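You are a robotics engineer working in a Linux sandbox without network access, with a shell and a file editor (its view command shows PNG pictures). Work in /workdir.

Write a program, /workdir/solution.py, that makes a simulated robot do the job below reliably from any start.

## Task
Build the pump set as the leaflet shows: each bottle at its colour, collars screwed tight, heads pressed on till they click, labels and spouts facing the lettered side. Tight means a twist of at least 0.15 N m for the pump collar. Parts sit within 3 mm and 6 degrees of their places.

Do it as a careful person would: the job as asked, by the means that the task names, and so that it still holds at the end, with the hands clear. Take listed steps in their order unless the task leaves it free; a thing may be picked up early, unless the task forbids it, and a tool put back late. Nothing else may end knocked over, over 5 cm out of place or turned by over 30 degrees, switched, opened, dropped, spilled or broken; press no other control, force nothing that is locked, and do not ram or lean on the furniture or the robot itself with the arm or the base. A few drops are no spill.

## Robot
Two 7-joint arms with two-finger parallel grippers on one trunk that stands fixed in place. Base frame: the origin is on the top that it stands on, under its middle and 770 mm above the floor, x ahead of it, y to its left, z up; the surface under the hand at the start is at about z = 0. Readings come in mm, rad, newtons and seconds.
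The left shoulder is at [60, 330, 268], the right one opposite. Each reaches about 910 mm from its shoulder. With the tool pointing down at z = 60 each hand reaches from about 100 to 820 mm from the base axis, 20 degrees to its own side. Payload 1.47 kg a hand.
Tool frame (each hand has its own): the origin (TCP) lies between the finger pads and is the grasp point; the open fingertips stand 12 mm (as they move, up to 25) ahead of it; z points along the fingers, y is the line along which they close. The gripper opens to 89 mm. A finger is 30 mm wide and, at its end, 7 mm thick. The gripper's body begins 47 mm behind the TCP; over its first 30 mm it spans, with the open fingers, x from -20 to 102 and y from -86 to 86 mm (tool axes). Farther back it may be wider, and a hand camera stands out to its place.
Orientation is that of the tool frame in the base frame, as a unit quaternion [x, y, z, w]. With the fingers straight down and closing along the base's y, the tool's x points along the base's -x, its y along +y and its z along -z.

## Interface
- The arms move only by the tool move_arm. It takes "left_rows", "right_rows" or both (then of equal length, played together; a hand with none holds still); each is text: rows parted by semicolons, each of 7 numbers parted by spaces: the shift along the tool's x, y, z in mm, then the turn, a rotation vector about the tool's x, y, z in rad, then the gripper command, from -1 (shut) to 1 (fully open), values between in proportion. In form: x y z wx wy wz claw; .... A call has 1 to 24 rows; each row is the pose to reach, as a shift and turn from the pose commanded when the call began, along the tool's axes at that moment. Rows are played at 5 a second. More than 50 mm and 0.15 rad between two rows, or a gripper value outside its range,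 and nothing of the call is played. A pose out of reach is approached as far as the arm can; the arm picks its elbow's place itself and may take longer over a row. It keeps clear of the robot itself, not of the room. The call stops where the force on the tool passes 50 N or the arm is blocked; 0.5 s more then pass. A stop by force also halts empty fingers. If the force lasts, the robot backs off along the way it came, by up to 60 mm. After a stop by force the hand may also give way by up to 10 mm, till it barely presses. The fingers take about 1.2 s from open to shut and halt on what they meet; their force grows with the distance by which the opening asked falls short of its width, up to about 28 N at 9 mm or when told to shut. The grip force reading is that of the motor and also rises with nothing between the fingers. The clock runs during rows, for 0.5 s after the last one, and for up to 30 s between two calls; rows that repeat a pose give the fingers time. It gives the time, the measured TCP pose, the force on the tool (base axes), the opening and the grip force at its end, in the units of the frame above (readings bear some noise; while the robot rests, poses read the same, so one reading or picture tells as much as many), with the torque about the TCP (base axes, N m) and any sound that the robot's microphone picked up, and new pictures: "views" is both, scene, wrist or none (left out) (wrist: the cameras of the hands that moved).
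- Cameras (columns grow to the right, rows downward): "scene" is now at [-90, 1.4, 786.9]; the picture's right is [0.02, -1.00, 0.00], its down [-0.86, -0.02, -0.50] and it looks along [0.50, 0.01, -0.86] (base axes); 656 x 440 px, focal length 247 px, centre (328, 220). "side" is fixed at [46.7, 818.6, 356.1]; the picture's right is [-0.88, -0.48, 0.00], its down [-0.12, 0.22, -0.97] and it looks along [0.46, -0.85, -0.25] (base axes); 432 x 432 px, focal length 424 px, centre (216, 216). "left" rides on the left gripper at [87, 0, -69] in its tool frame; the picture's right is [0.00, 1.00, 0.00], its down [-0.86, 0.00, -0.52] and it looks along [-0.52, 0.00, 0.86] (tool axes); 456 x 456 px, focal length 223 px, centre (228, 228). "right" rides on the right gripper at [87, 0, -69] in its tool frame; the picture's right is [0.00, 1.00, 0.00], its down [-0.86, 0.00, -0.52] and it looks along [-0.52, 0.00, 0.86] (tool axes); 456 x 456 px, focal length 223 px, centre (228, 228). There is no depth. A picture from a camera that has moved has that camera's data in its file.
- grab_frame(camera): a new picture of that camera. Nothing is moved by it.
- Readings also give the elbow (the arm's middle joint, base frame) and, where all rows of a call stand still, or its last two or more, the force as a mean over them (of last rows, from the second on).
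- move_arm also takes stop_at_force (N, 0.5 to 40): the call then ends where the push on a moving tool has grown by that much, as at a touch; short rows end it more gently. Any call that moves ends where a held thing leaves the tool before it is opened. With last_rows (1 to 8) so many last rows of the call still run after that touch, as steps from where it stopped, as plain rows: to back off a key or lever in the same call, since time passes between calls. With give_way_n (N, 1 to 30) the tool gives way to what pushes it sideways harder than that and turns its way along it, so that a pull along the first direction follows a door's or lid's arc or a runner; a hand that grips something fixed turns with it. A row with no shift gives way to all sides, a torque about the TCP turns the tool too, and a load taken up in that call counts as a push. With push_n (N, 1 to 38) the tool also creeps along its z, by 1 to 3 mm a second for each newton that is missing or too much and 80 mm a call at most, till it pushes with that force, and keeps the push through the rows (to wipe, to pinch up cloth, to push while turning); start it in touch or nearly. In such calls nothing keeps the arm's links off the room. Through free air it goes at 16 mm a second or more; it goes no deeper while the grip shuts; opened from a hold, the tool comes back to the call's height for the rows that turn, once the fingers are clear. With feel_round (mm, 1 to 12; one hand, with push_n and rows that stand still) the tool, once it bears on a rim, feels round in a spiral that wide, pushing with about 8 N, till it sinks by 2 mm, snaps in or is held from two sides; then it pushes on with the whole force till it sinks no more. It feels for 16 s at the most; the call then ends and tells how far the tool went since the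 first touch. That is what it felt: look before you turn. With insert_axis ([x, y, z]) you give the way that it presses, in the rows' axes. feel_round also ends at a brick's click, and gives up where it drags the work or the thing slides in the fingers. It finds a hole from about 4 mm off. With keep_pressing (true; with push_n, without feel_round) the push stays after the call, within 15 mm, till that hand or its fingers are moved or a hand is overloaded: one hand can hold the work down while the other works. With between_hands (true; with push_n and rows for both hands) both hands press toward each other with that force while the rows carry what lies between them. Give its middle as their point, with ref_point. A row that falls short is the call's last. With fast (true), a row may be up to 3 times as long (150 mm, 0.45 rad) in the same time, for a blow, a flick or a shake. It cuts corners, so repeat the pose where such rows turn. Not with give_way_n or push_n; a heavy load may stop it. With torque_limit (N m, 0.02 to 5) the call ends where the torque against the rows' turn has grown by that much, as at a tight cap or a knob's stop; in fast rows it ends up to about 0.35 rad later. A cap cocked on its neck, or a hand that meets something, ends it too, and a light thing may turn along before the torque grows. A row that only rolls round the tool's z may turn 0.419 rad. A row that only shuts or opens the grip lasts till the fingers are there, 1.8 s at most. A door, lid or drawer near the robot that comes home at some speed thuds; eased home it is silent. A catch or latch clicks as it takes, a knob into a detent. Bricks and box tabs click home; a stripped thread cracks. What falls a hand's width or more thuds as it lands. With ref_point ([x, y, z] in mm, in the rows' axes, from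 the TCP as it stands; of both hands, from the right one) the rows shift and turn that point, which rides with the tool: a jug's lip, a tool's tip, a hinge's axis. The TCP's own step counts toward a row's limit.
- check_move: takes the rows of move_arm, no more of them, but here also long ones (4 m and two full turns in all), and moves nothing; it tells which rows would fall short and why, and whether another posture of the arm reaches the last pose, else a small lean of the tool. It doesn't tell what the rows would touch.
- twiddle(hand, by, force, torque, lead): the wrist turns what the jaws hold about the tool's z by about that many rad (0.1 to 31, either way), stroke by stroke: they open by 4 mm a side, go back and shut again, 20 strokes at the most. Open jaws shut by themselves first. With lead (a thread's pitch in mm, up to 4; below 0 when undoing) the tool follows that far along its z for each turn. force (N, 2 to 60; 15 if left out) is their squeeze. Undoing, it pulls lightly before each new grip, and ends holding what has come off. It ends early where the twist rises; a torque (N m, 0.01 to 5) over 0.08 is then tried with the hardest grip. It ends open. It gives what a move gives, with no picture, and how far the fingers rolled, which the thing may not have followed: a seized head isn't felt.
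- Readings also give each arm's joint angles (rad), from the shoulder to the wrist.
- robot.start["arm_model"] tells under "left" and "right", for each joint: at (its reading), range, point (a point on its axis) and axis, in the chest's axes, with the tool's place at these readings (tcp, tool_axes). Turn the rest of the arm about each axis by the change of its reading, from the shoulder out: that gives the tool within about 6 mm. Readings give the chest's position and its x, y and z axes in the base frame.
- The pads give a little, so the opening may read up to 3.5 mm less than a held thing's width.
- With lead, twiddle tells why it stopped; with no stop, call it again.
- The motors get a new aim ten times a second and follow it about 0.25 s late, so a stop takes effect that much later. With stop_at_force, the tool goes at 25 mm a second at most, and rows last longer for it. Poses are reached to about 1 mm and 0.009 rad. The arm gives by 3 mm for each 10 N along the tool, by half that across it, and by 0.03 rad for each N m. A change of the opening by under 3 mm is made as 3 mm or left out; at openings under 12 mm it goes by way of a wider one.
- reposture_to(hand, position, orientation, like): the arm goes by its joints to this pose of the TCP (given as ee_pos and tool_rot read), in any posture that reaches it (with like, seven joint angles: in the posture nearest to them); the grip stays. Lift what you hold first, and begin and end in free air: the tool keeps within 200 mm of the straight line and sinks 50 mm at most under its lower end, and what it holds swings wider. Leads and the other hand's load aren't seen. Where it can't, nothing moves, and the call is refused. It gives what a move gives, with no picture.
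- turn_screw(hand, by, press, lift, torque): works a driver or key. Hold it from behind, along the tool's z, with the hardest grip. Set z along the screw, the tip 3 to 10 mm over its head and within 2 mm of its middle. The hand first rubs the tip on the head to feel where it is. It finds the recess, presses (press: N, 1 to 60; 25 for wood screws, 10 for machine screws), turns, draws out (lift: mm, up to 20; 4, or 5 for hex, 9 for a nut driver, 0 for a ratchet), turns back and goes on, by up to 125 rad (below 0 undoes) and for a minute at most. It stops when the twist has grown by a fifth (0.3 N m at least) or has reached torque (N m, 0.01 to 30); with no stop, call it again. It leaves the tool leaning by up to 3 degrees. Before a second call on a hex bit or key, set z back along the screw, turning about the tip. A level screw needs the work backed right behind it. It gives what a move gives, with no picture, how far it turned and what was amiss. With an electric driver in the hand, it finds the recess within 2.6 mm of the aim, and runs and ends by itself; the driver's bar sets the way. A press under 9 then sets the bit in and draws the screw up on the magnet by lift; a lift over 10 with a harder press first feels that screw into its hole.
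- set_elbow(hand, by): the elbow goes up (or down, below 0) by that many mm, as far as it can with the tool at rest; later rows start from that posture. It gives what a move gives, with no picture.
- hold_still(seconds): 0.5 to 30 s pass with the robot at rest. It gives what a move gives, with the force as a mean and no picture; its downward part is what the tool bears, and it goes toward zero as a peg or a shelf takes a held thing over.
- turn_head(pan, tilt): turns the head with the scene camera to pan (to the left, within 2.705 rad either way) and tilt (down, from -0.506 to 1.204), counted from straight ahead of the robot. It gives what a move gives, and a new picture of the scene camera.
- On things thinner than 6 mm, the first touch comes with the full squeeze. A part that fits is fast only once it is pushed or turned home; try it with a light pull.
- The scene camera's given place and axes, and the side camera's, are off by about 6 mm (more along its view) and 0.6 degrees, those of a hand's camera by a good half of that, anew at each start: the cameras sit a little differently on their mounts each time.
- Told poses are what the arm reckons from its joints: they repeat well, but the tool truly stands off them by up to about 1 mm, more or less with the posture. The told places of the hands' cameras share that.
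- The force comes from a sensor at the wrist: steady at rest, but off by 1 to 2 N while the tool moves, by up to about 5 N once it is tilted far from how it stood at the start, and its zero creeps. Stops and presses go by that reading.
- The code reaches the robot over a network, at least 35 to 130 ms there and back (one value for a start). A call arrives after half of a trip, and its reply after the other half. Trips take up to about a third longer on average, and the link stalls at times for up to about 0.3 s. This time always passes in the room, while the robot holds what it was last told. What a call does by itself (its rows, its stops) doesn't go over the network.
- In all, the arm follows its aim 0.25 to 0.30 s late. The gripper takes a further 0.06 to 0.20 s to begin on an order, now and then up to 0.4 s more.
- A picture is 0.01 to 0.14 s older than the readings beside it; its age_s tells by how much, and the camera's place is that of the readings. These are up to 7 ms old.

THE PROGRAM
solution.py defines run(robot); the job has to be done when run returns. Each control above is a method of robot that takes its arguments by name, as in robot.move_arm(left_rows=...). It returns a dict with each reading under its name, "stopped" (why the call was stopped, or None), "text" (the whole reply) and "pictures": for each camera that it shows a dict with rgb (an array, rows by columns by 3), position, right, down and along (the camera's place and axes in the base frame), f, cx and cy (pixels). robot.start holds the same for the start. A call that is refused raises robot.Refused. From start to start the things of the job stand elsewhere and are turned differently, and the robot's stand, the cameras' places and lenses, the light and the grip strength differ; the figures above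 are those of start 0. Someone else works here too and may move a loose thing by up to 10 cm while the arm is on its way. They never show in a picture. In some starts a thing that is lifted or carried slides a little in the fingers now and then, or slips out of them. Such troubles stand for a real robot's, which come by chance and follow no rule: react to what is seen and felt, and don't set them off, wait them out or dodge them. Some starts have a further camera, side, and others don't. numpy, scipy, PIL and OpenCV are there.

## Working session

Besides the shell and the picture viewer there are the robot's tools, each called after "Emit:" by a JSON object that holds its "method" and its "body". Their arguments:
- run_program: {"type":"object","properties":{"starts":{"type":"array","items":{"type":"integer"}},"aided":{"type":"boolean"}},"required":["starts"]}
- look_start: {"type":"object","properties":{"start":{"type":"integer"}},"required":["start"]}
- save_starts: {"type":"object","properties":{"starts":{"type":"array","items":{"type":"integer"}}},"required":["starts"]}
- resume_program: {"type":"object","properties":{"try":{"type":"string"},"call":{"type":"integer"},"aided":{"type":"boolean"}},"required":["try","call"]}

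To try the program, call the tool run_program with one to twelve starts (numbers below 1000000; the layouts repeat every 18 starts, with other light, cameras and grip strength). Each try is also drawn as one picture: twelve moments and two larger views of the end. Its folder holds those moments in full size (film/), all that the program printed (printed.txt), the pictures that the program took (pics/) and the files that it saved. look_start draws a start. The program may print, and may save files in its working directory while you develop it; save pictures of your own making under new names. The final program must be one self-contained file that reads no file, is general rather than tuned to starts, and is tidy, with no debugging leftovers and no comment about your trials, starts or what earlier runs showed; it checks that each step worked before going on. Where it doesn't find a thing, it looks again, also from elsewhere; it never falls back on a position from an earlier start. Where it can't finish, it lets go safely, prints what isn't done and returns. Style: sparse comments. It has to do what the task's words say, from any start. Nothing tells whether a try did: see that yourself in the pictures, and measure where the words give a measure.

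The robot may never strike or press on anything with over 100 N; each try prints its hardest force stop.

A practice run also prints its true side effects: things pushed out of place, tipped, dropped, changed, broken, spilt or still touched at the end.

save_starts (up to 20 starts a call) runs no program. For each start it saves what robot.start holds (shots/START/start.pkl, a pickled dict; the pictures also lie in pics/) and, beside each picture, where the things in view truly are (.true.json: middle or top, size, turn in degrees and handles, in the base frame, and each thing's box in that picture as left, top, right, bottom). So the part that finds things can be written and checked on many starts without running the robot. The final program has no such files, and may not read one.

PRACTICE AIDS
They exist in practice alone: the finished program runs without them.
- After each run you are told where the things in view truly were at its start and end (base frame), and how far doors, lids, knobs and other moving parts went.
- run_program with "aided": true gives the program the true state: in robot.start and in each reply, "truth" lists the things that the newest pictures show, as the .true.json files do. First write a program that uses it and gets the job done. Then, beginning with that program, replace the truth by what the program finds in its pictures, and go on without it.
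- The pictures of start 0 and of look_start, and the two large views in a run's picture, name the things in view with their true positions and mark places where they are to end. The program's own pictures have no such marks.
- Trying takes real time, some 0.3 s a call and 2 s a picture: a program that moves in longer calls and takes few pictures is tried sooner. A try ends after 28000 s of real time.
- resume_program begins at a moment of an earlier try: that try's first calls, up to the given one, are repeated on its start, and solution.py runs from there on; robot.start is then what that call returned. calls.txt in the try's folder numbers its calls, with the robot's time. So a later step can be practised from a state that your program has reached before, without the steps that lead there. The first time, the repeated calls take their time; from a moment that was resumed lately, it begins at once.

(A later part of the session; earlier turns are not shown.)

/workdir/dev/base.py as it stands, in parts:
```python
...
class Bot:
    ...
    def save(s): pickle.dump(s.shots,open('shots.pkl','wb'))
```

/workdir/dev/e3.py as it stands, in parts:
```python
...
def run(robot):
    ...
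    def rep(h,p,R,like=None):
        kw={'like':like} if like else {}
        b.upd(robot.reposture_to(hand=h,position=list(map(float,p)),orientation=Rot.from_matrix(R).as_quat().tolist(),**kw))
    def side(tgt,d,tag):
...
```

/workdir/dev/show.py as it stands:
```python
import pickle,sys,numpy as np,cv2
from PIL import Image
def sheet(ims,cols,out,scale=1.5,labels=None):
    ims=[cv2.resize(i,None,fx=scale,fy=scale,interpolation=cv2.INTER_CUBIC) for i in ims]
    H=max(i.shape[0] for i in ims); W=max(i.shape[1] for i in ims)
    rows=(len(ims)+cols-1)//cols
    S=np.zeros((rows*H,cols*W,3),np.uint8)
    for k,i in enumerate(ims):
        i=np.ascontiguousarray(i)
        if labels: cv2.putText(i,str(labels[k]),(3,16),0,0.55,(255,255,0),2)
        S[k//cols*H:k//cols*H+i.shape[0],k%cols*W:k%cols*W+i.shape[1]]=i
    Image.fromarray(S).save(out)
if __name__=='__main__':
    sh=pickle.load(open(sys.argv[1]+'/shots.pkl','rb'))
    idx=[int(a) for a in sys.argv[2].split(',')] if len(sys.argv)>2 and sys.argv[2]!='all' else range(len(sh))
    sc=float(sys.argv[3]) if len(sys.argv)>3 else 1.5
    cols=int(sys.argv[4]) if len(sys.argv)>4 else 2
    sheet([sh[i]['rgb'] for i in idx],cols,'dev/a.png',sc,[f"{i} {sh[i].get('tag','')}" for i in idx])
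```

Emit:
{"method": "run_program", "body": {"starts": [1], "aided": true}}

```text
start 1: the program ran to its end; ended at 71 s after 56 calls; force stops 0; side effects: none; picture: runs/006_start1/film.png
truly, at the start (base frame, mm): pump caddy middle [378.0, 75.0, 20.0], turned 88.0 degrees; teal pump bottle middle [406.0, 288.0, 64.0], turned -70.0 degrees; dip tube pump middle [465.0, -132.0, 81.0], turned -91.0 degrees; purple pump bottle middle [482.0, 300.0, 64.0], turned 176.0 degrees; dip tube pump middle [463.0, -194.0, 81.0], turned -91.0 degrees; orange pump bottle middle [329.0, 300.0, 64.0], turned -148.0 degrees; dip tube pump middle [462.0, -256.0, 81.0], turned -91.0 degrees; pump collar middle [380.0, -131.0, 18.0], turned -91.0 degrees; pump head middle [334.0, -108.0, 19.0], turned -171.0 degrees; pump collar middle [378.0, -193.0, 18.0], turned -91.0 degrees; pump head middle [202.0, -188.0, 11.0], turned -18.0 degrees; pump collar middle [377.0, -255.0, 18.0], turned -91.0 degrees; pump head middle [317.0, -245.0, 19.0], turned 5.0 degrees; pump parts rack middle [373.0, -192.0, 56.0], turned -91.0 degrees; bottle board middle [375.0, 272.0, 4.0], turned -90.0 degrees; hair roller middle [350.0, -554.0, 133.0], turned 180.0 degrees
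truly, at the end (base frame, mm): pump caddy middle [378.0, 75.0, 20.0], turned 88.0 degrees; teal pump bottle middle [406.0, 288.0, 64.0], turned -70.0 degrees; dip tube pump middle [465.0, -132.0, 81.0], turned -91.0 degrees; purple pump bottle middle [482.0, 300.0, 64.0], turned 176.0 degrees; dip tube pump middle [463.0, -194.0, 81.0], turned -91.0 degrees; orange pump bottle middle [329.0, 300.0, 64.0], turned -148.0 degrees; dip tube pump middle [462.0, -256.0, 81.0], turned -91.0 degrees; pump collar middle [380.0, -131.0, 18.0], turned -91.0 degrees; pump head middle [334.0, -108.0, 19.0], turned -171.0 degrees; pump collar middle [351.0, -167.0, 18.0], turned -92.0 degrees; pump head middle [202.0, -188.0, 11.0], turned -18.0 degrees; pump collar middle [377.0, -255.0, 18.0], turned -91.0 degrees; pump head middle [317.0, -245.0, 19.0], turned 5.0 degrees; pump parts rack middle [373.0, -192.0, 56.0], turned -91.0 degrees; bottle board middle [375.0, 272.0, 4.0], turned -90.0 degrees; leaflet middle [700.0, 153.0, 133.0], turned -97.0 degrees
go right [ 330. -150.  250.] -> [ 332.7 -154.2  251.3] stopped in row 12 (right hand): the arm was blocked (forearm on something outside); the commanded pose is now the measured one
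go right [ 378. -193.   80.] -> [ 376.7 -194.1   78.9] None
collar 34.0
go right [ 330. -120.  300.] -> [332.  -94.6 308.8] stopped in row 3 (right hand): the arm was blocked (upper arm on something outside); the commanded pose is now the measured one
go right [ 378. -193.  150.] -> [ 349.1 -166.2  242. ] stopped in row 3 (right hand): the arm was blocked (forearm on something outside); the commanded pose is now the measured one
go right [ 378.  -193.    43.5] -> [ 350.5 -164.9  232.4] stopped in row 2 (right hand): the arm was blocked (forearm on something outside); the commanded pose is now the measured one
go right [ 378. -193.  120.] -> [ 353.4 -165.6  224.9] stopped in row 2 (right hand): the arm was blocked (forearm on something outside); the commanded pose is now the measured one
go right [ 315.8 -231.5  120. ] -> [ 352.1 -165.6  224.5] stopped in row 2 (right hand): the arm was blocked (forearm on something outside); the commanded pose is now the measured one
go right [ 315.8 -231.5   60. ] -> [ 347.9 -173.5  204.9] stopped in row 4 (right hand): the arm was blocked (forearm on something outside); the commanded pose is now the measured one
go right [ 315.8 -231.5   50. ] -> [ 344.6 -179.6  187.2] stopped in row 3 (right hand): the arm was blocked (forearm on something outside); the commanded pose is now the measured one
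head 0.0
go right [ 315.8 -231.5  150. ] -> [ 338.7 -190.2  181.8] stopped in row 4 (right hand): the arm was blocked (forearm on something outside); the commanded pose is now the measured one
go right [ 330. -120.  300.] -> [329.9 -94.4 309.6] stopped in row 3 (right hand): the arm was blocked (upper arm on something outside); the commanded pose is now the measured one
```

```bash
cd /workdir; d=$(ls -d runs/* | tail -1); python3 dev/show.py $d 6,7,8,9,10,11,12,15,16,17,18,4 0.85 4
```

```text
(no output)
```

View /workdir/dev/a.png

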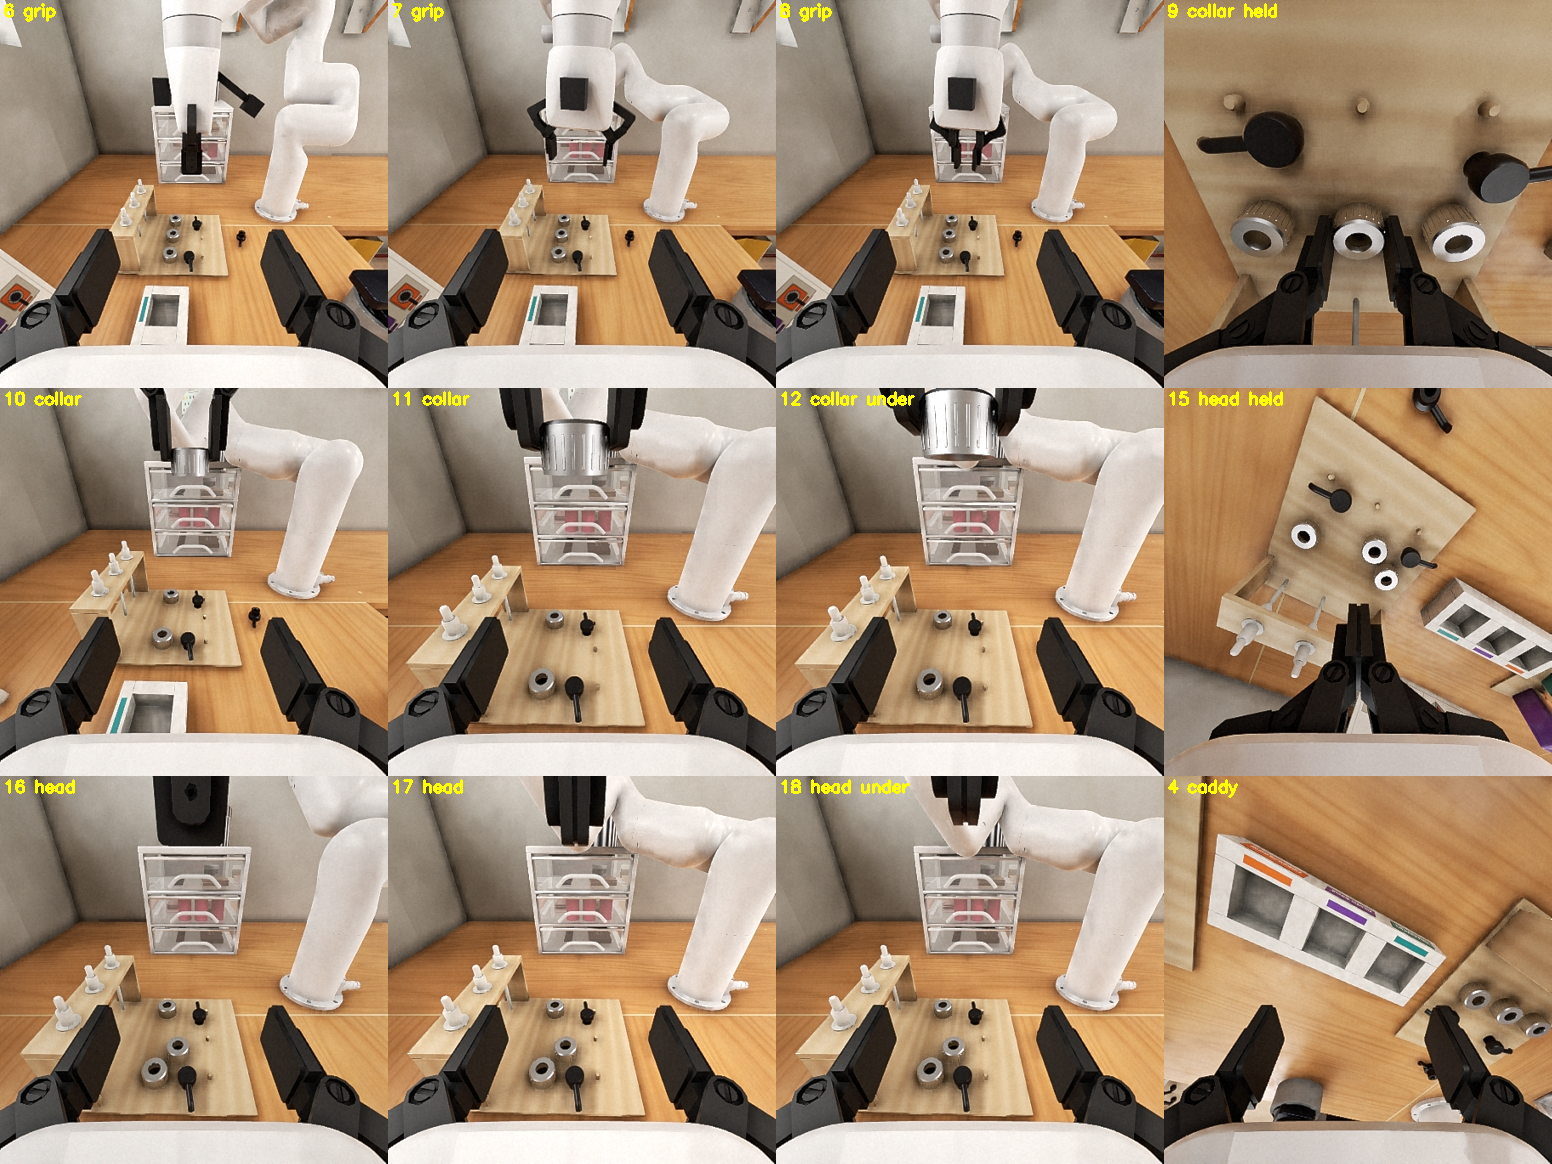

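View /workdir/runs/006_start1/film.png

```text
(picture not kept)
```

```bash
cd /workdir; cat > dev/rect.py <<'E'
import numpy as np,cv2,pickle
from PIL import Image
def proj(p,X):
    d=X-p['position']; z=d@p['along']
    return p['cx']+p['f']*(d@p['right'])/z-.5, p['cy']+p['f']*(d@p['down'])/z-.5
def rect(p,o,u,v,ur,vr,s,grid=10):
    a=np.arange(ur[0],ur[1],1/s); b=np.arange(vr[0],vr[1],1/s)
    X=np.array(o,float)+a[None,:,None]*np.array(u,float)+b[:,None,None]*np.array(v,float)
    x,y=proj(p,X)
    im=cv2.remap(p['rgb'],x.astype('f4'),y.astype('f4'),cv2.INTER_CUBIC)
    if grid:
        ov=im.copy()
        for g in range(int(np.ceil(ur[0]/grid))*grid,int(ur[1]),grid):
            c=int(round((g-ur[0])*s)); cv2.line(ov,(c,0),(c,im.shape[0]),(0,255,0),1); cv2.putText(im,str(g),(c+1,10),0,.35,(0,0,255),1)
        for g in range(int(np.ceil(vr[0]/grid))*grid,int(vr[1]),grid):
            c=int(round((g-vr[0])*s)); cv2.line(ov,(0,c),(im.shape[1],c),(0,255,0),1); cv2.putText(im,str(g),(1,c-1),0,.35,(0,0,255),1)
        im=cv2.addWeighted(im,.75,ov,.25,0)
    return im
E
python3 - <<'E'
import sys; sys.path.insert(0,'/workdir/dev')
from rect import *; from show import sheet
sh=pickle.load(open('/workdir/runs/006_start1/shots.pkl','rb'))
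ims=[rect(sh[6],[330,-150,250],[-1,0,0],[0,0,-1],(-110,120),(-190,40),2.2,20)]+[rect(sh[i],[332.7,-154.2,251.3],[-1,0,0],[0,0,-1],(-110,120),(-190,40),2.2,20) for i in (7,8)]
s4=pickle.load(open('/workdir/runs/004_start1/shots.pkl','rb'))
ims.append(rect(s4[8],[330.6,-100,300],[-1,0,0],[0,0,-1],(-40,40),(10,135),4,10))
ims.append(rect(sh[11],[330,-100,300],[-1,0,0],[0,0,-1],(-40,40),(0,50),6,10))
ims.append(rect(s4[4],[463,-194,0],[0,1,0],[0,0,-1],(-90,-20),(-160,-90),7,10))
sheet(ims,3,'/workdir/dev/a.png',1)
E
```

```text
(no output)
```

View /workdir/dev/a.png

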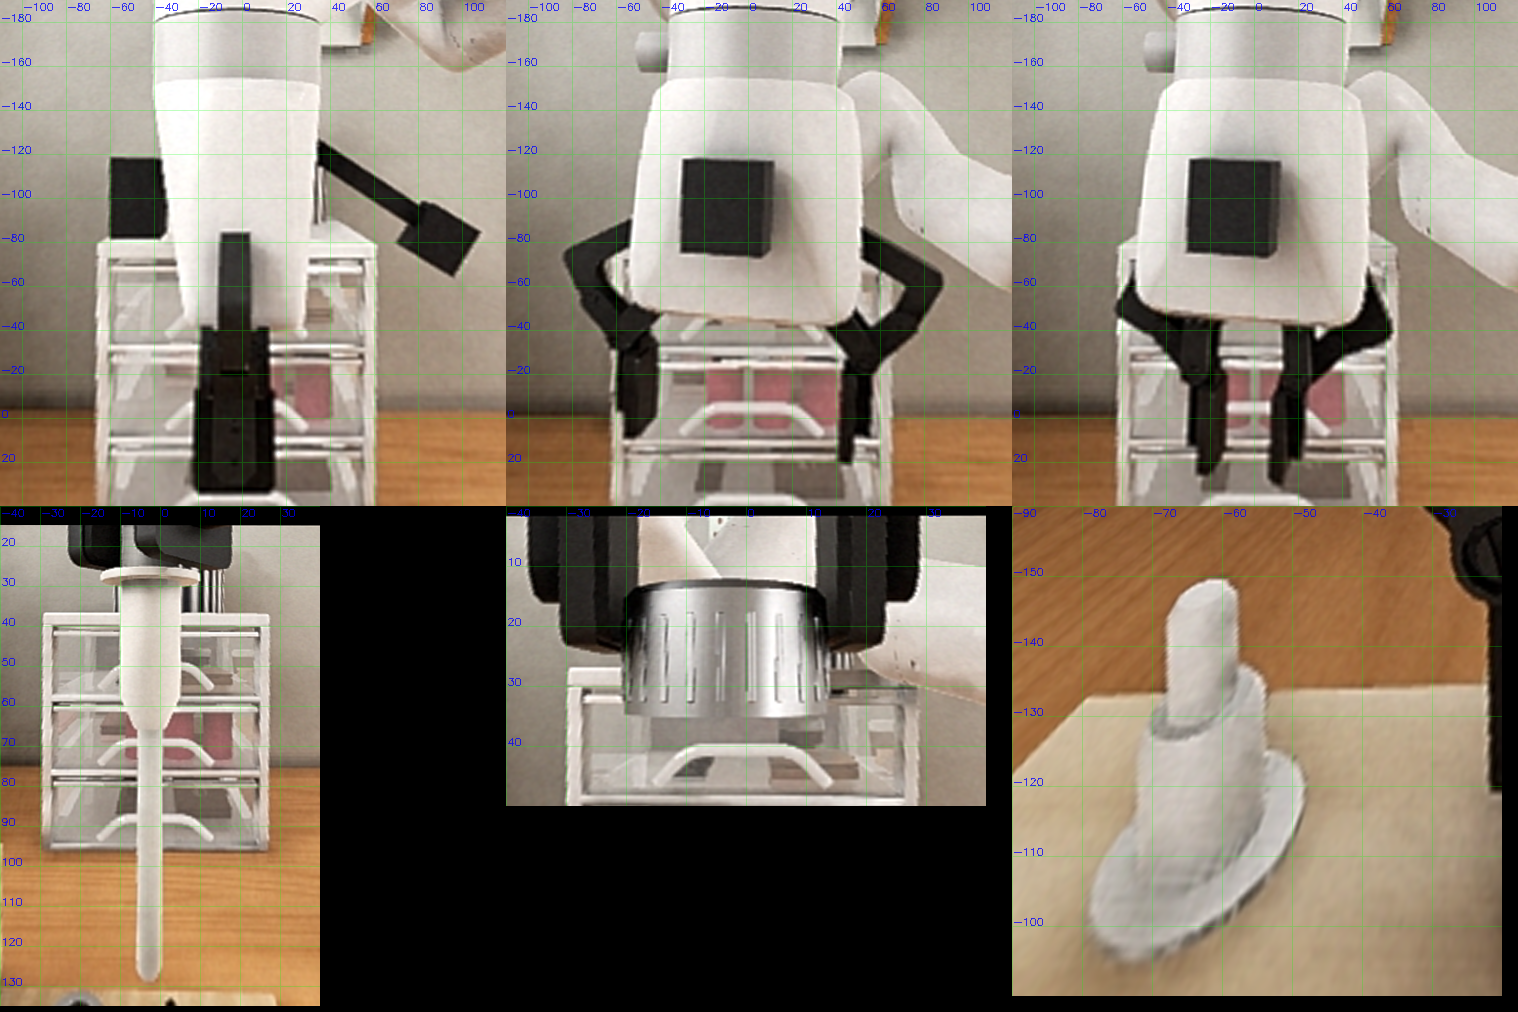

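```bash
cd /workdir; python3 - <<'E'
import sys; sys.path.insert(0,'/workdir/dev')
from rect import *; from show import sheet
sh=pickle.load(open('/workdir/runs/006_start1/shots.pkl','rb'))
s3=pickle.load(open('/workdir/runs/003_start1/shots.pkl','rb'))
st=pickle.load(open('/workdir/shots/1/start.pkl','rb'))['pictures']
def ax(y): y=np.radians(y); return np.array([np.cos(y),np.sin(y),0]),np.array([np.sin(y),-np.cos(y),0])
u,v=ax(88)
ims=[rect(sh[1],[378,75,40],u,v,(-125,125),(-50,50),3,10),rect(sh[3],[378,75,40],u,v,(-125,125),(-50,50),3,10)]
ims.append(rect(sh[4],np.array([378,75,0])+40*v,u,[0,0,-1],(-125,125),(-50,10),3,10))
u,v=ax(-91)
ims.append(rect(s3[5],[373,-192,112],u,v,(-125,125),(-140,-40),3,10))
ims.append(rect(st['right'],[373,-192,8],u,v,(-125,125),(-40,135),3,10))
u,v=ax(-148)
ims.append(rect(st['side'],np.array([329,300,8])+24*v,u,[0,0,-1],(-60,60),(-130,10),3.7,10))
sheet(ims[:4],2,'/workdir/dev/a.png',1)
sheet(ims[4:],2,'/workdir/dev/b.png',1)
a=np.array(Image.open('/workdir/dev/a.png'));b=np.array(Image.open('/workdir/dev/b.png'))
Image.fromarray(np.vstack([a,b])).save('/workdir/dev/a.png')
E
```

```text
(no output)
```

View /workdir/dev/a.png

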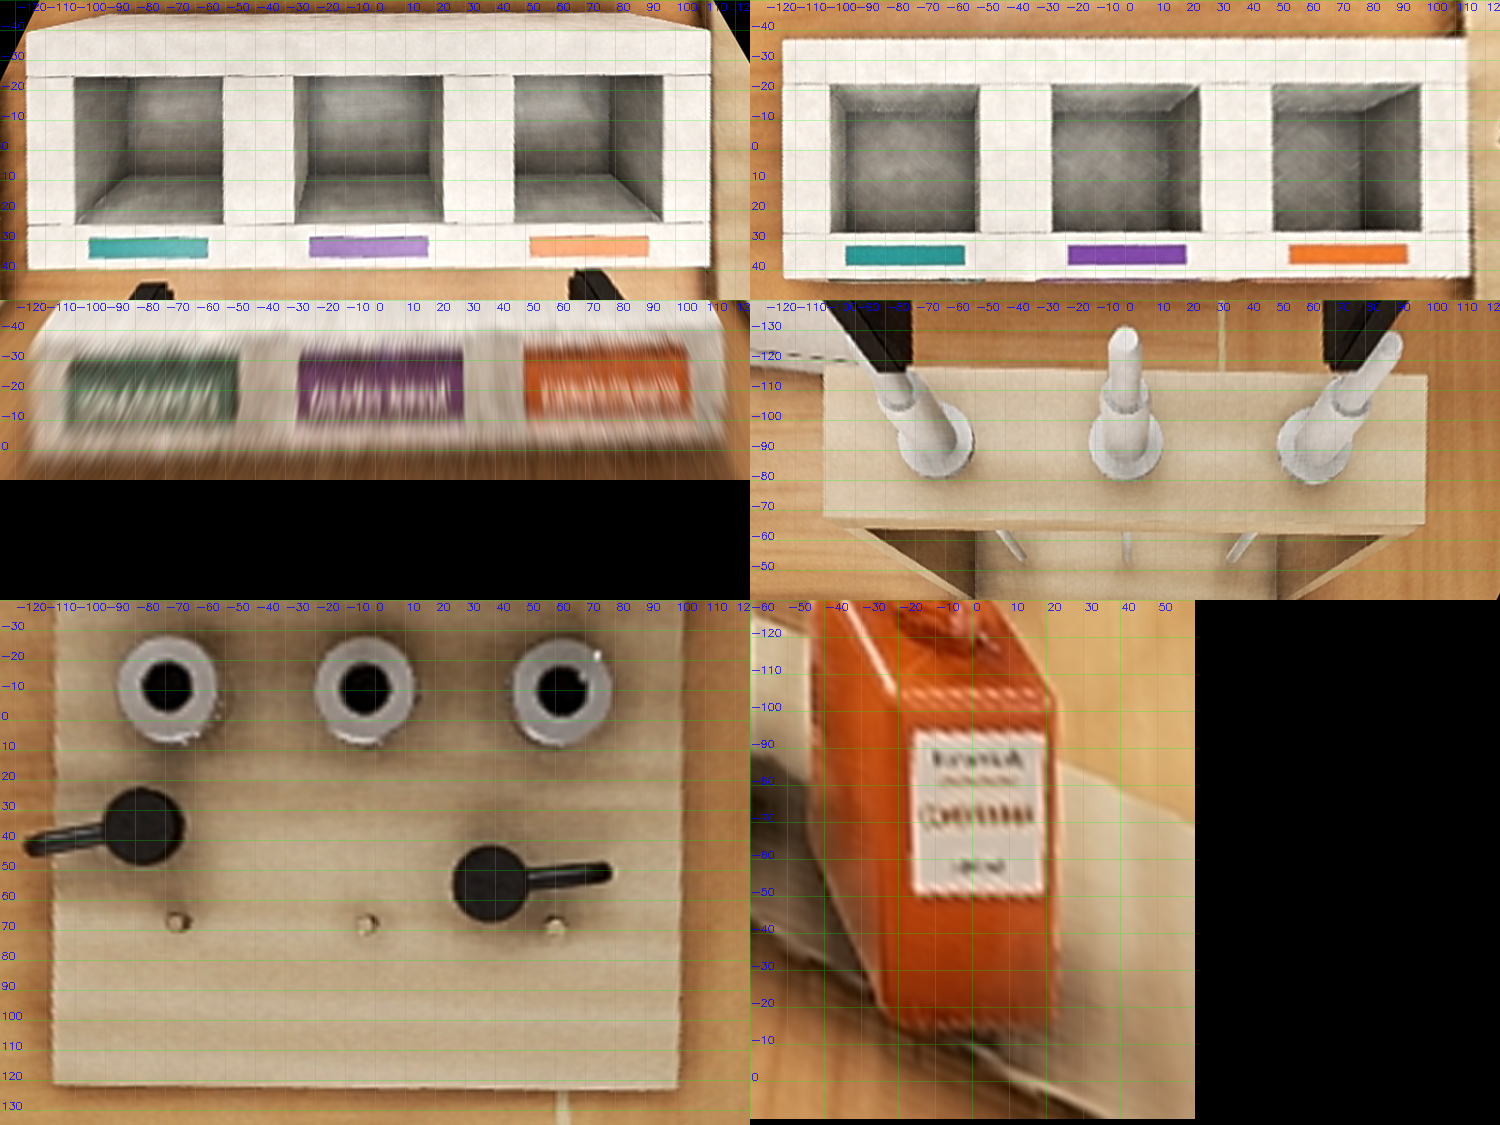

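```bash
mkdir -p /workdir/src; cd /workdir; cat > src/10_geom.py <<'E'
"""Builds the pump set: bottles into the caddy, then pumps, collars and heads.

Lengths are in mm and angles in rad; a pose is a 4x4 matrix in the base frame.
"""
import itertools

import cv2
import numpy as np
from scipy.spatial import ConvexHull
from scipy.spatial.transform import Rotation

EX, EY, EZ = np.eye(3)


# ---------------------------------------------------------------- geometry

def norm(v):
    return float(np.linalg.norm(v))


def unit(v):
    v = np.asarray(v, float)
    return v / np.maximum(np.linalg.norm(v, axis=-1, keepdims=True), 1e-12)


def pose(at=(0, 0, 0), turn=(0, 0, 0)):
    T = np.eye(4)
    T[:3, :3] = Rotation.from_rotvec(np.array(turn, float)).as_matrix()
    T[:3, 3] = at
    return T


def shift(x=0.0, y=0.0, z=0.0):
    return pose((x, y, z))


def spin(angle, axis=EZ):
    return pose(turn=angle * axis)


def frame(at, z, x):
    z = unit(z)
    x = unit(np.asarray(x, float) - z * np.dot(x, z))
    T = np.eye(4)
    T[:3] = np.column_stack([x, np.cross(z, x), z, at])
    return T


def inv(T):
    I = np.eye(4)
    I[:3, :3] = T[:3, :3].T
    I[:3, 3] = -T[:3, :3].T @ T[:3, 3]
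    return I


def apply(T, X):
    return np.asarray(X, float) @ T[:3, :3].T + T[:3, 3]


def rotvec(T):
    return Rotation.from_matrix(T[..., :3, :3]).as_rotvec()


def between(a, b):
    return float(np.arccos(np.clip(np.dot(unit(a), unit(b)), -1, 1)))


def tilt(T):
    return between(T[:3, 2], EZ)


def heading(T):
    return float(np.arctan2(T[1, 0], T[0, 0]))


def wrap(angle, period=2 * np.pi):
    return (angle + period / 2) % period - period / 2


def gap(A, B):
    return norm(A[:3, 3] - B[:3, 3])


def angles(n):
    return np.arange(n) * 2 * np.pi / n


def box(xs, ys, zs):
    return np.array(list(itertools.product(xs, ys, zs)), float)


def ring(r, z, n=32):
    a = angles(n)
    return np.column_stack([r * np.cos(a), r * np.sin(a), np.full(n, float(z))])


def lathe(*profile, n=32):
    return np.vstack([ring(r, z, n) for r, z in profile])


def pad(xs, ys, z):
    return box(xs, ys, [z])


class Piece:
    """A convex solid or, with a facing, a flat mark. tone tells how it stands out in a picture."""

    def __init__(self, points, tone=None, facing=None):
        self.points, self.tone, self.facing = np.asarray(points, float), tone, facing
        self.middle = (self.points.max(0) + self.points.min(0)) / 2
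        self.radius = np.linalg.norm(self.points - self.middle, axis=1).max()
        if facing is None:
            self.planes = np.unique(ConvexHull(self.points).equations.round(4), axis=0)

    def distance(self, X):
        return (X @ self.planes[:, :3].T + self.planes[:, 3]).max(-1)

    def entry(self, eye, rays, grow=0.0):
        """Where each ray enters the solid, in units of its length; inf if it misses."""
        slope = rays @ self.planes[:, :3].T
        slope[np.abs(slope) < 1e-9] = 1e-9
        t = (grow - self.planes[:, :3] @ eye - self.planes[:, 3]) / slope
        first = np.where(slope < 0, t, -np.inf).max(1)
        last = np.where(slope > 0, t, np.inf).min(1)
        return np.where((first < last) & (last > 0), first, np.inf)
E
cat > dev/cal1.py <<'E'
exec(open('/workdir/src/10_geom.py').read())
import pickle,sys
from scipy.optimize import least_squares
sys.path.insert(0,'/workdir/dev')
from show import sheet
def camT(p):
    T=np.eye(4); T[:3]=np.column_stack([p['right'],p['down'],p['along'],p['position']]); u,_,v=np.linalg.svd(T[:3,:3]); T[:3,:3]=u@v; return T
sh=pickle.load(open('/workdir/runs/006_start1/shots.pkl','rb'))[:6]+[pickle.load(open('/workdir/runs/003_start1/shots.pkl','rb'))[3]]
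for p in sh:
    t=np.eye(4); t[:3,3]=p['tool'][0]; t[:3,:3]=p['tool'][1]; M=inv(t)@camT(p); print(M[:3,3].round(2),M[:3,2].round(4))
def model(x):
    h,pitch,bw,bh,by=x[11:16]
    P=[];
    def poly(cx,cy,a,b,z):
        c=np.array([[cx-a,cy-b,z],[cx+a,cy-b,z],[cx+a,cy+b,z],[cx-a,cy+b,z]])
        for i in range(4):
            A,B=c[i],c[(i+1)%4]
            for t in np.linspace(.15,.85,NS[i%2] if b<10 else 12): P.append((A+(B-A)*t,unit(B-A)))
    for k in(-1,0,1): poly(k*pitch,0,h,h,40); poly(k*pitch,by,bw,bh,40)
    return np.array([a for a,b in P]),np.array([b for a,b in P])
NS=(12,2)
def prj(p,x,X):
    T=inv(camT(p)@pose(x[:3],x[3:6]))@pose((x[6],x[7],0),(0,0,x[8]))
    c=apply(T,X); n=c[:,:2]/c[:,2:]
    return n*(1+x[10]*(n**2).sum(1,keepdims=True))*p['f']*(1+x[9])+227.5
x=np.array([0,0,0,0,0,0,378,75,np.radians(88),0,0,25,74,20,3.5,-32.5])
for free in ([0,1,2,3,4,5,6,7,8,11,13,14,15],list(range(16))):
  for L in (6,3,2,2):
    X,Tn=model(x); obs=[]
    for p in sh:
        u=prj(p,x,X); t=unit(prj(p,x,X+Tn)-u); n=np.c_[t[:,1],-t[:,0]]
        s=np.arange(-L-1,L+1.01,.25); img=p['rgb'].astype('f4')
        pr=0
        for k in(-1,0,1):
            q=u[:,None]+s[None,:,None]*n[:,None]+k*t[:,None]
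            pr=pr+cv2.remap(img,q[...,0].astype('f4'),q[...,1].astype('f4'),cv2.INTER_CUBIC)/3
        g=np.linalg.norm(pr[:,8:]-pr[:,:-8],axis=2); i=g.argmax(1); ok=(g.max(1)>25)&(i>0)&(i<g.shape[1]-1)&(u[:,1]<265)&(u.min(1)>5)&(u[:,0]<450)
        i=np.clip(i,1,g.shape[1]-2); r=np.arange(len(i)); a,b,c=g[r,i-1],g[r,i],g[r,i+1]
        off=s[4:-4][i]+.25*.5*(a-c)/(a-2*b+c-1e-9)
        obs.append((ok,u+n*off[:,None],n))
    def res(y):
        z=x.copy(); z[free]=y; X,_=model(z)
        return np.concatenate([((prj(p,z,X)-o[1])*o[2]).sum(1)[o[0]] for p,o in zip(sh,obs)])
    r=least_squares(res,x[free],loss='soft_l1',f_scale=.3,x_scale='jac'); x[free]=r.x
  print(x[:3].round(2),np.degrees(x[3:6]).round(2),x[6:8].round(2),np.degrees(x[8]).round(2),x[9:].round(4),'rms',np.sqrt(np.mean(r.fun**2)),np.median(abs(r.fun)),len(r.fun))
  k=0
  for o in obs: n=o[0].sum(); print('  ',n,np.median(abs(r.fun[k:k+n])).round(3),end=''); k+=n
  print()
E
python3 dev/cal1.py
```

```text
[ 86.34  -0.12 -69.23] [-0.5167 -0.001   0.8562]
[ 86.14  -0.53 -69.13] [-5.177e-01  6.000e-04  8.556e-01]
[ 87.45  -0.73 -69.59] [-5.164e-01 -4.000e-04  8.563e-01]
[ 87.5    0.29 -69.37] [-5.178e-01 -3.000e-04  8.555e-01]
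[ 87.27   0.8  -69.64] [-5.176e-01 -2.000e-04  8.556e-01]
[ 86.19   0.61 -69.4 ] [-0.5168 -0.0011  0.8561]
[ 86.29  -0.59 -69.05] [-0.5167  0.0013  0.8562]
[ 1.58 -0.75 -0.67] [-0.53  0.15 -0.11] [378.4   74.64] 88.34 [  0.       0.      25.037   74.      19.976    3.4076 -32.5771] rms 0.24457999325232277 0.1570454978500857 1550
   228 0.149   228 0.156   215 0.244   228 0.158   228 0.143   195 0.129   228 0.149
[ 1.74 -0.63 -1.28] [-0.48  0.08 -0.02] [378.41  74.64] 88.23 [ 5.10000e-03  3.20000e-03  2.49849e+01  7.38509e+01  1.99316e+01
  3.40110e+00 -3.25170e+01] rms 0.2406547298095304 0.156188845856786 1550
   228 0.152   228 0.158   215 0.224   228 0.159   228 0.148   195 0.114   228 0.159
```

```bash
cd /workdir; sed -e 's/T=inv(camT(p)@pose/T=inv(camB(p)@pose/' -e 's/^NS=(12,2)/NS=(12,2)\ndef camB(p):\n    C=camT(p); M=frame((87,0,-69.3),(-.5168,0,.8561),EY); t=C@inv(M); t[:3,3]=p["tool"][0]; return t@M/' dev/cal1.py > dev/cal2.py; sed -i 's/,list(range(16))):/,):/' dev/cal2.py; cat >> dev/cal2.py <<'E'
M=frame((87,0,-69.3),(-.5168,0,.8561),EY)@pose(x[:3],x[3:6]); print(M)
from rect import rect
s4=pickle.load(open('/workdir/runs/004_start1/shots.pkl','rb'))
ims=[]
for p in s4[:3]:
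    q=dict(p); q.update(position=M[:3,3],right=M[:3,0],down=M[:3,1],along=M[:3,2]); w=p['w']
    ims.append(rect(q,[16,w/2,0],[0,1,0],[0,0,-1],(-10,45),(-30,50),7,5))
    if w>40: ims.append(rect(q,[0,w/2,0],[1,0,0],[0,0,-1],(-25,25),(-30,50),7,5))
sheet(ims[:4],4,'/workdir/dev/a.png',1)
E
python3 dev/cal2.py | tail -7
```

```text
[ 86.29  -0.59 -69.05] [-0.5167  0.0013  0.8562]
[ 1.46 -0.01 -0.48] [-0.35  0.21 -0.19] [377.96  75.2 ] 88.43 [  0.       0.      25.017   74.      19.9647   3.4046 -32.5604] rms 0.2344730857633077 0.1471593432312634 1553
   228 0.101   228 0.199   218 0.096   228 0.177   228 0.185   195 0.115   228 0.202
[[ 4.73910635e-03 -8.52891053e-01 -5.22067421e-01  8.72515760e+01]
 [ 9.99987647e-01  3.25941464e-03  3.75262302e-03  1.45948661e+00]
 [-1.49894441e-03 -5.22078756e-01  8.52895964e-01 -6.97064711e+01]
 [ 0.00000000e+00  0.00000000e+00  0.00000000e+00  1.00000000e+00]]
```

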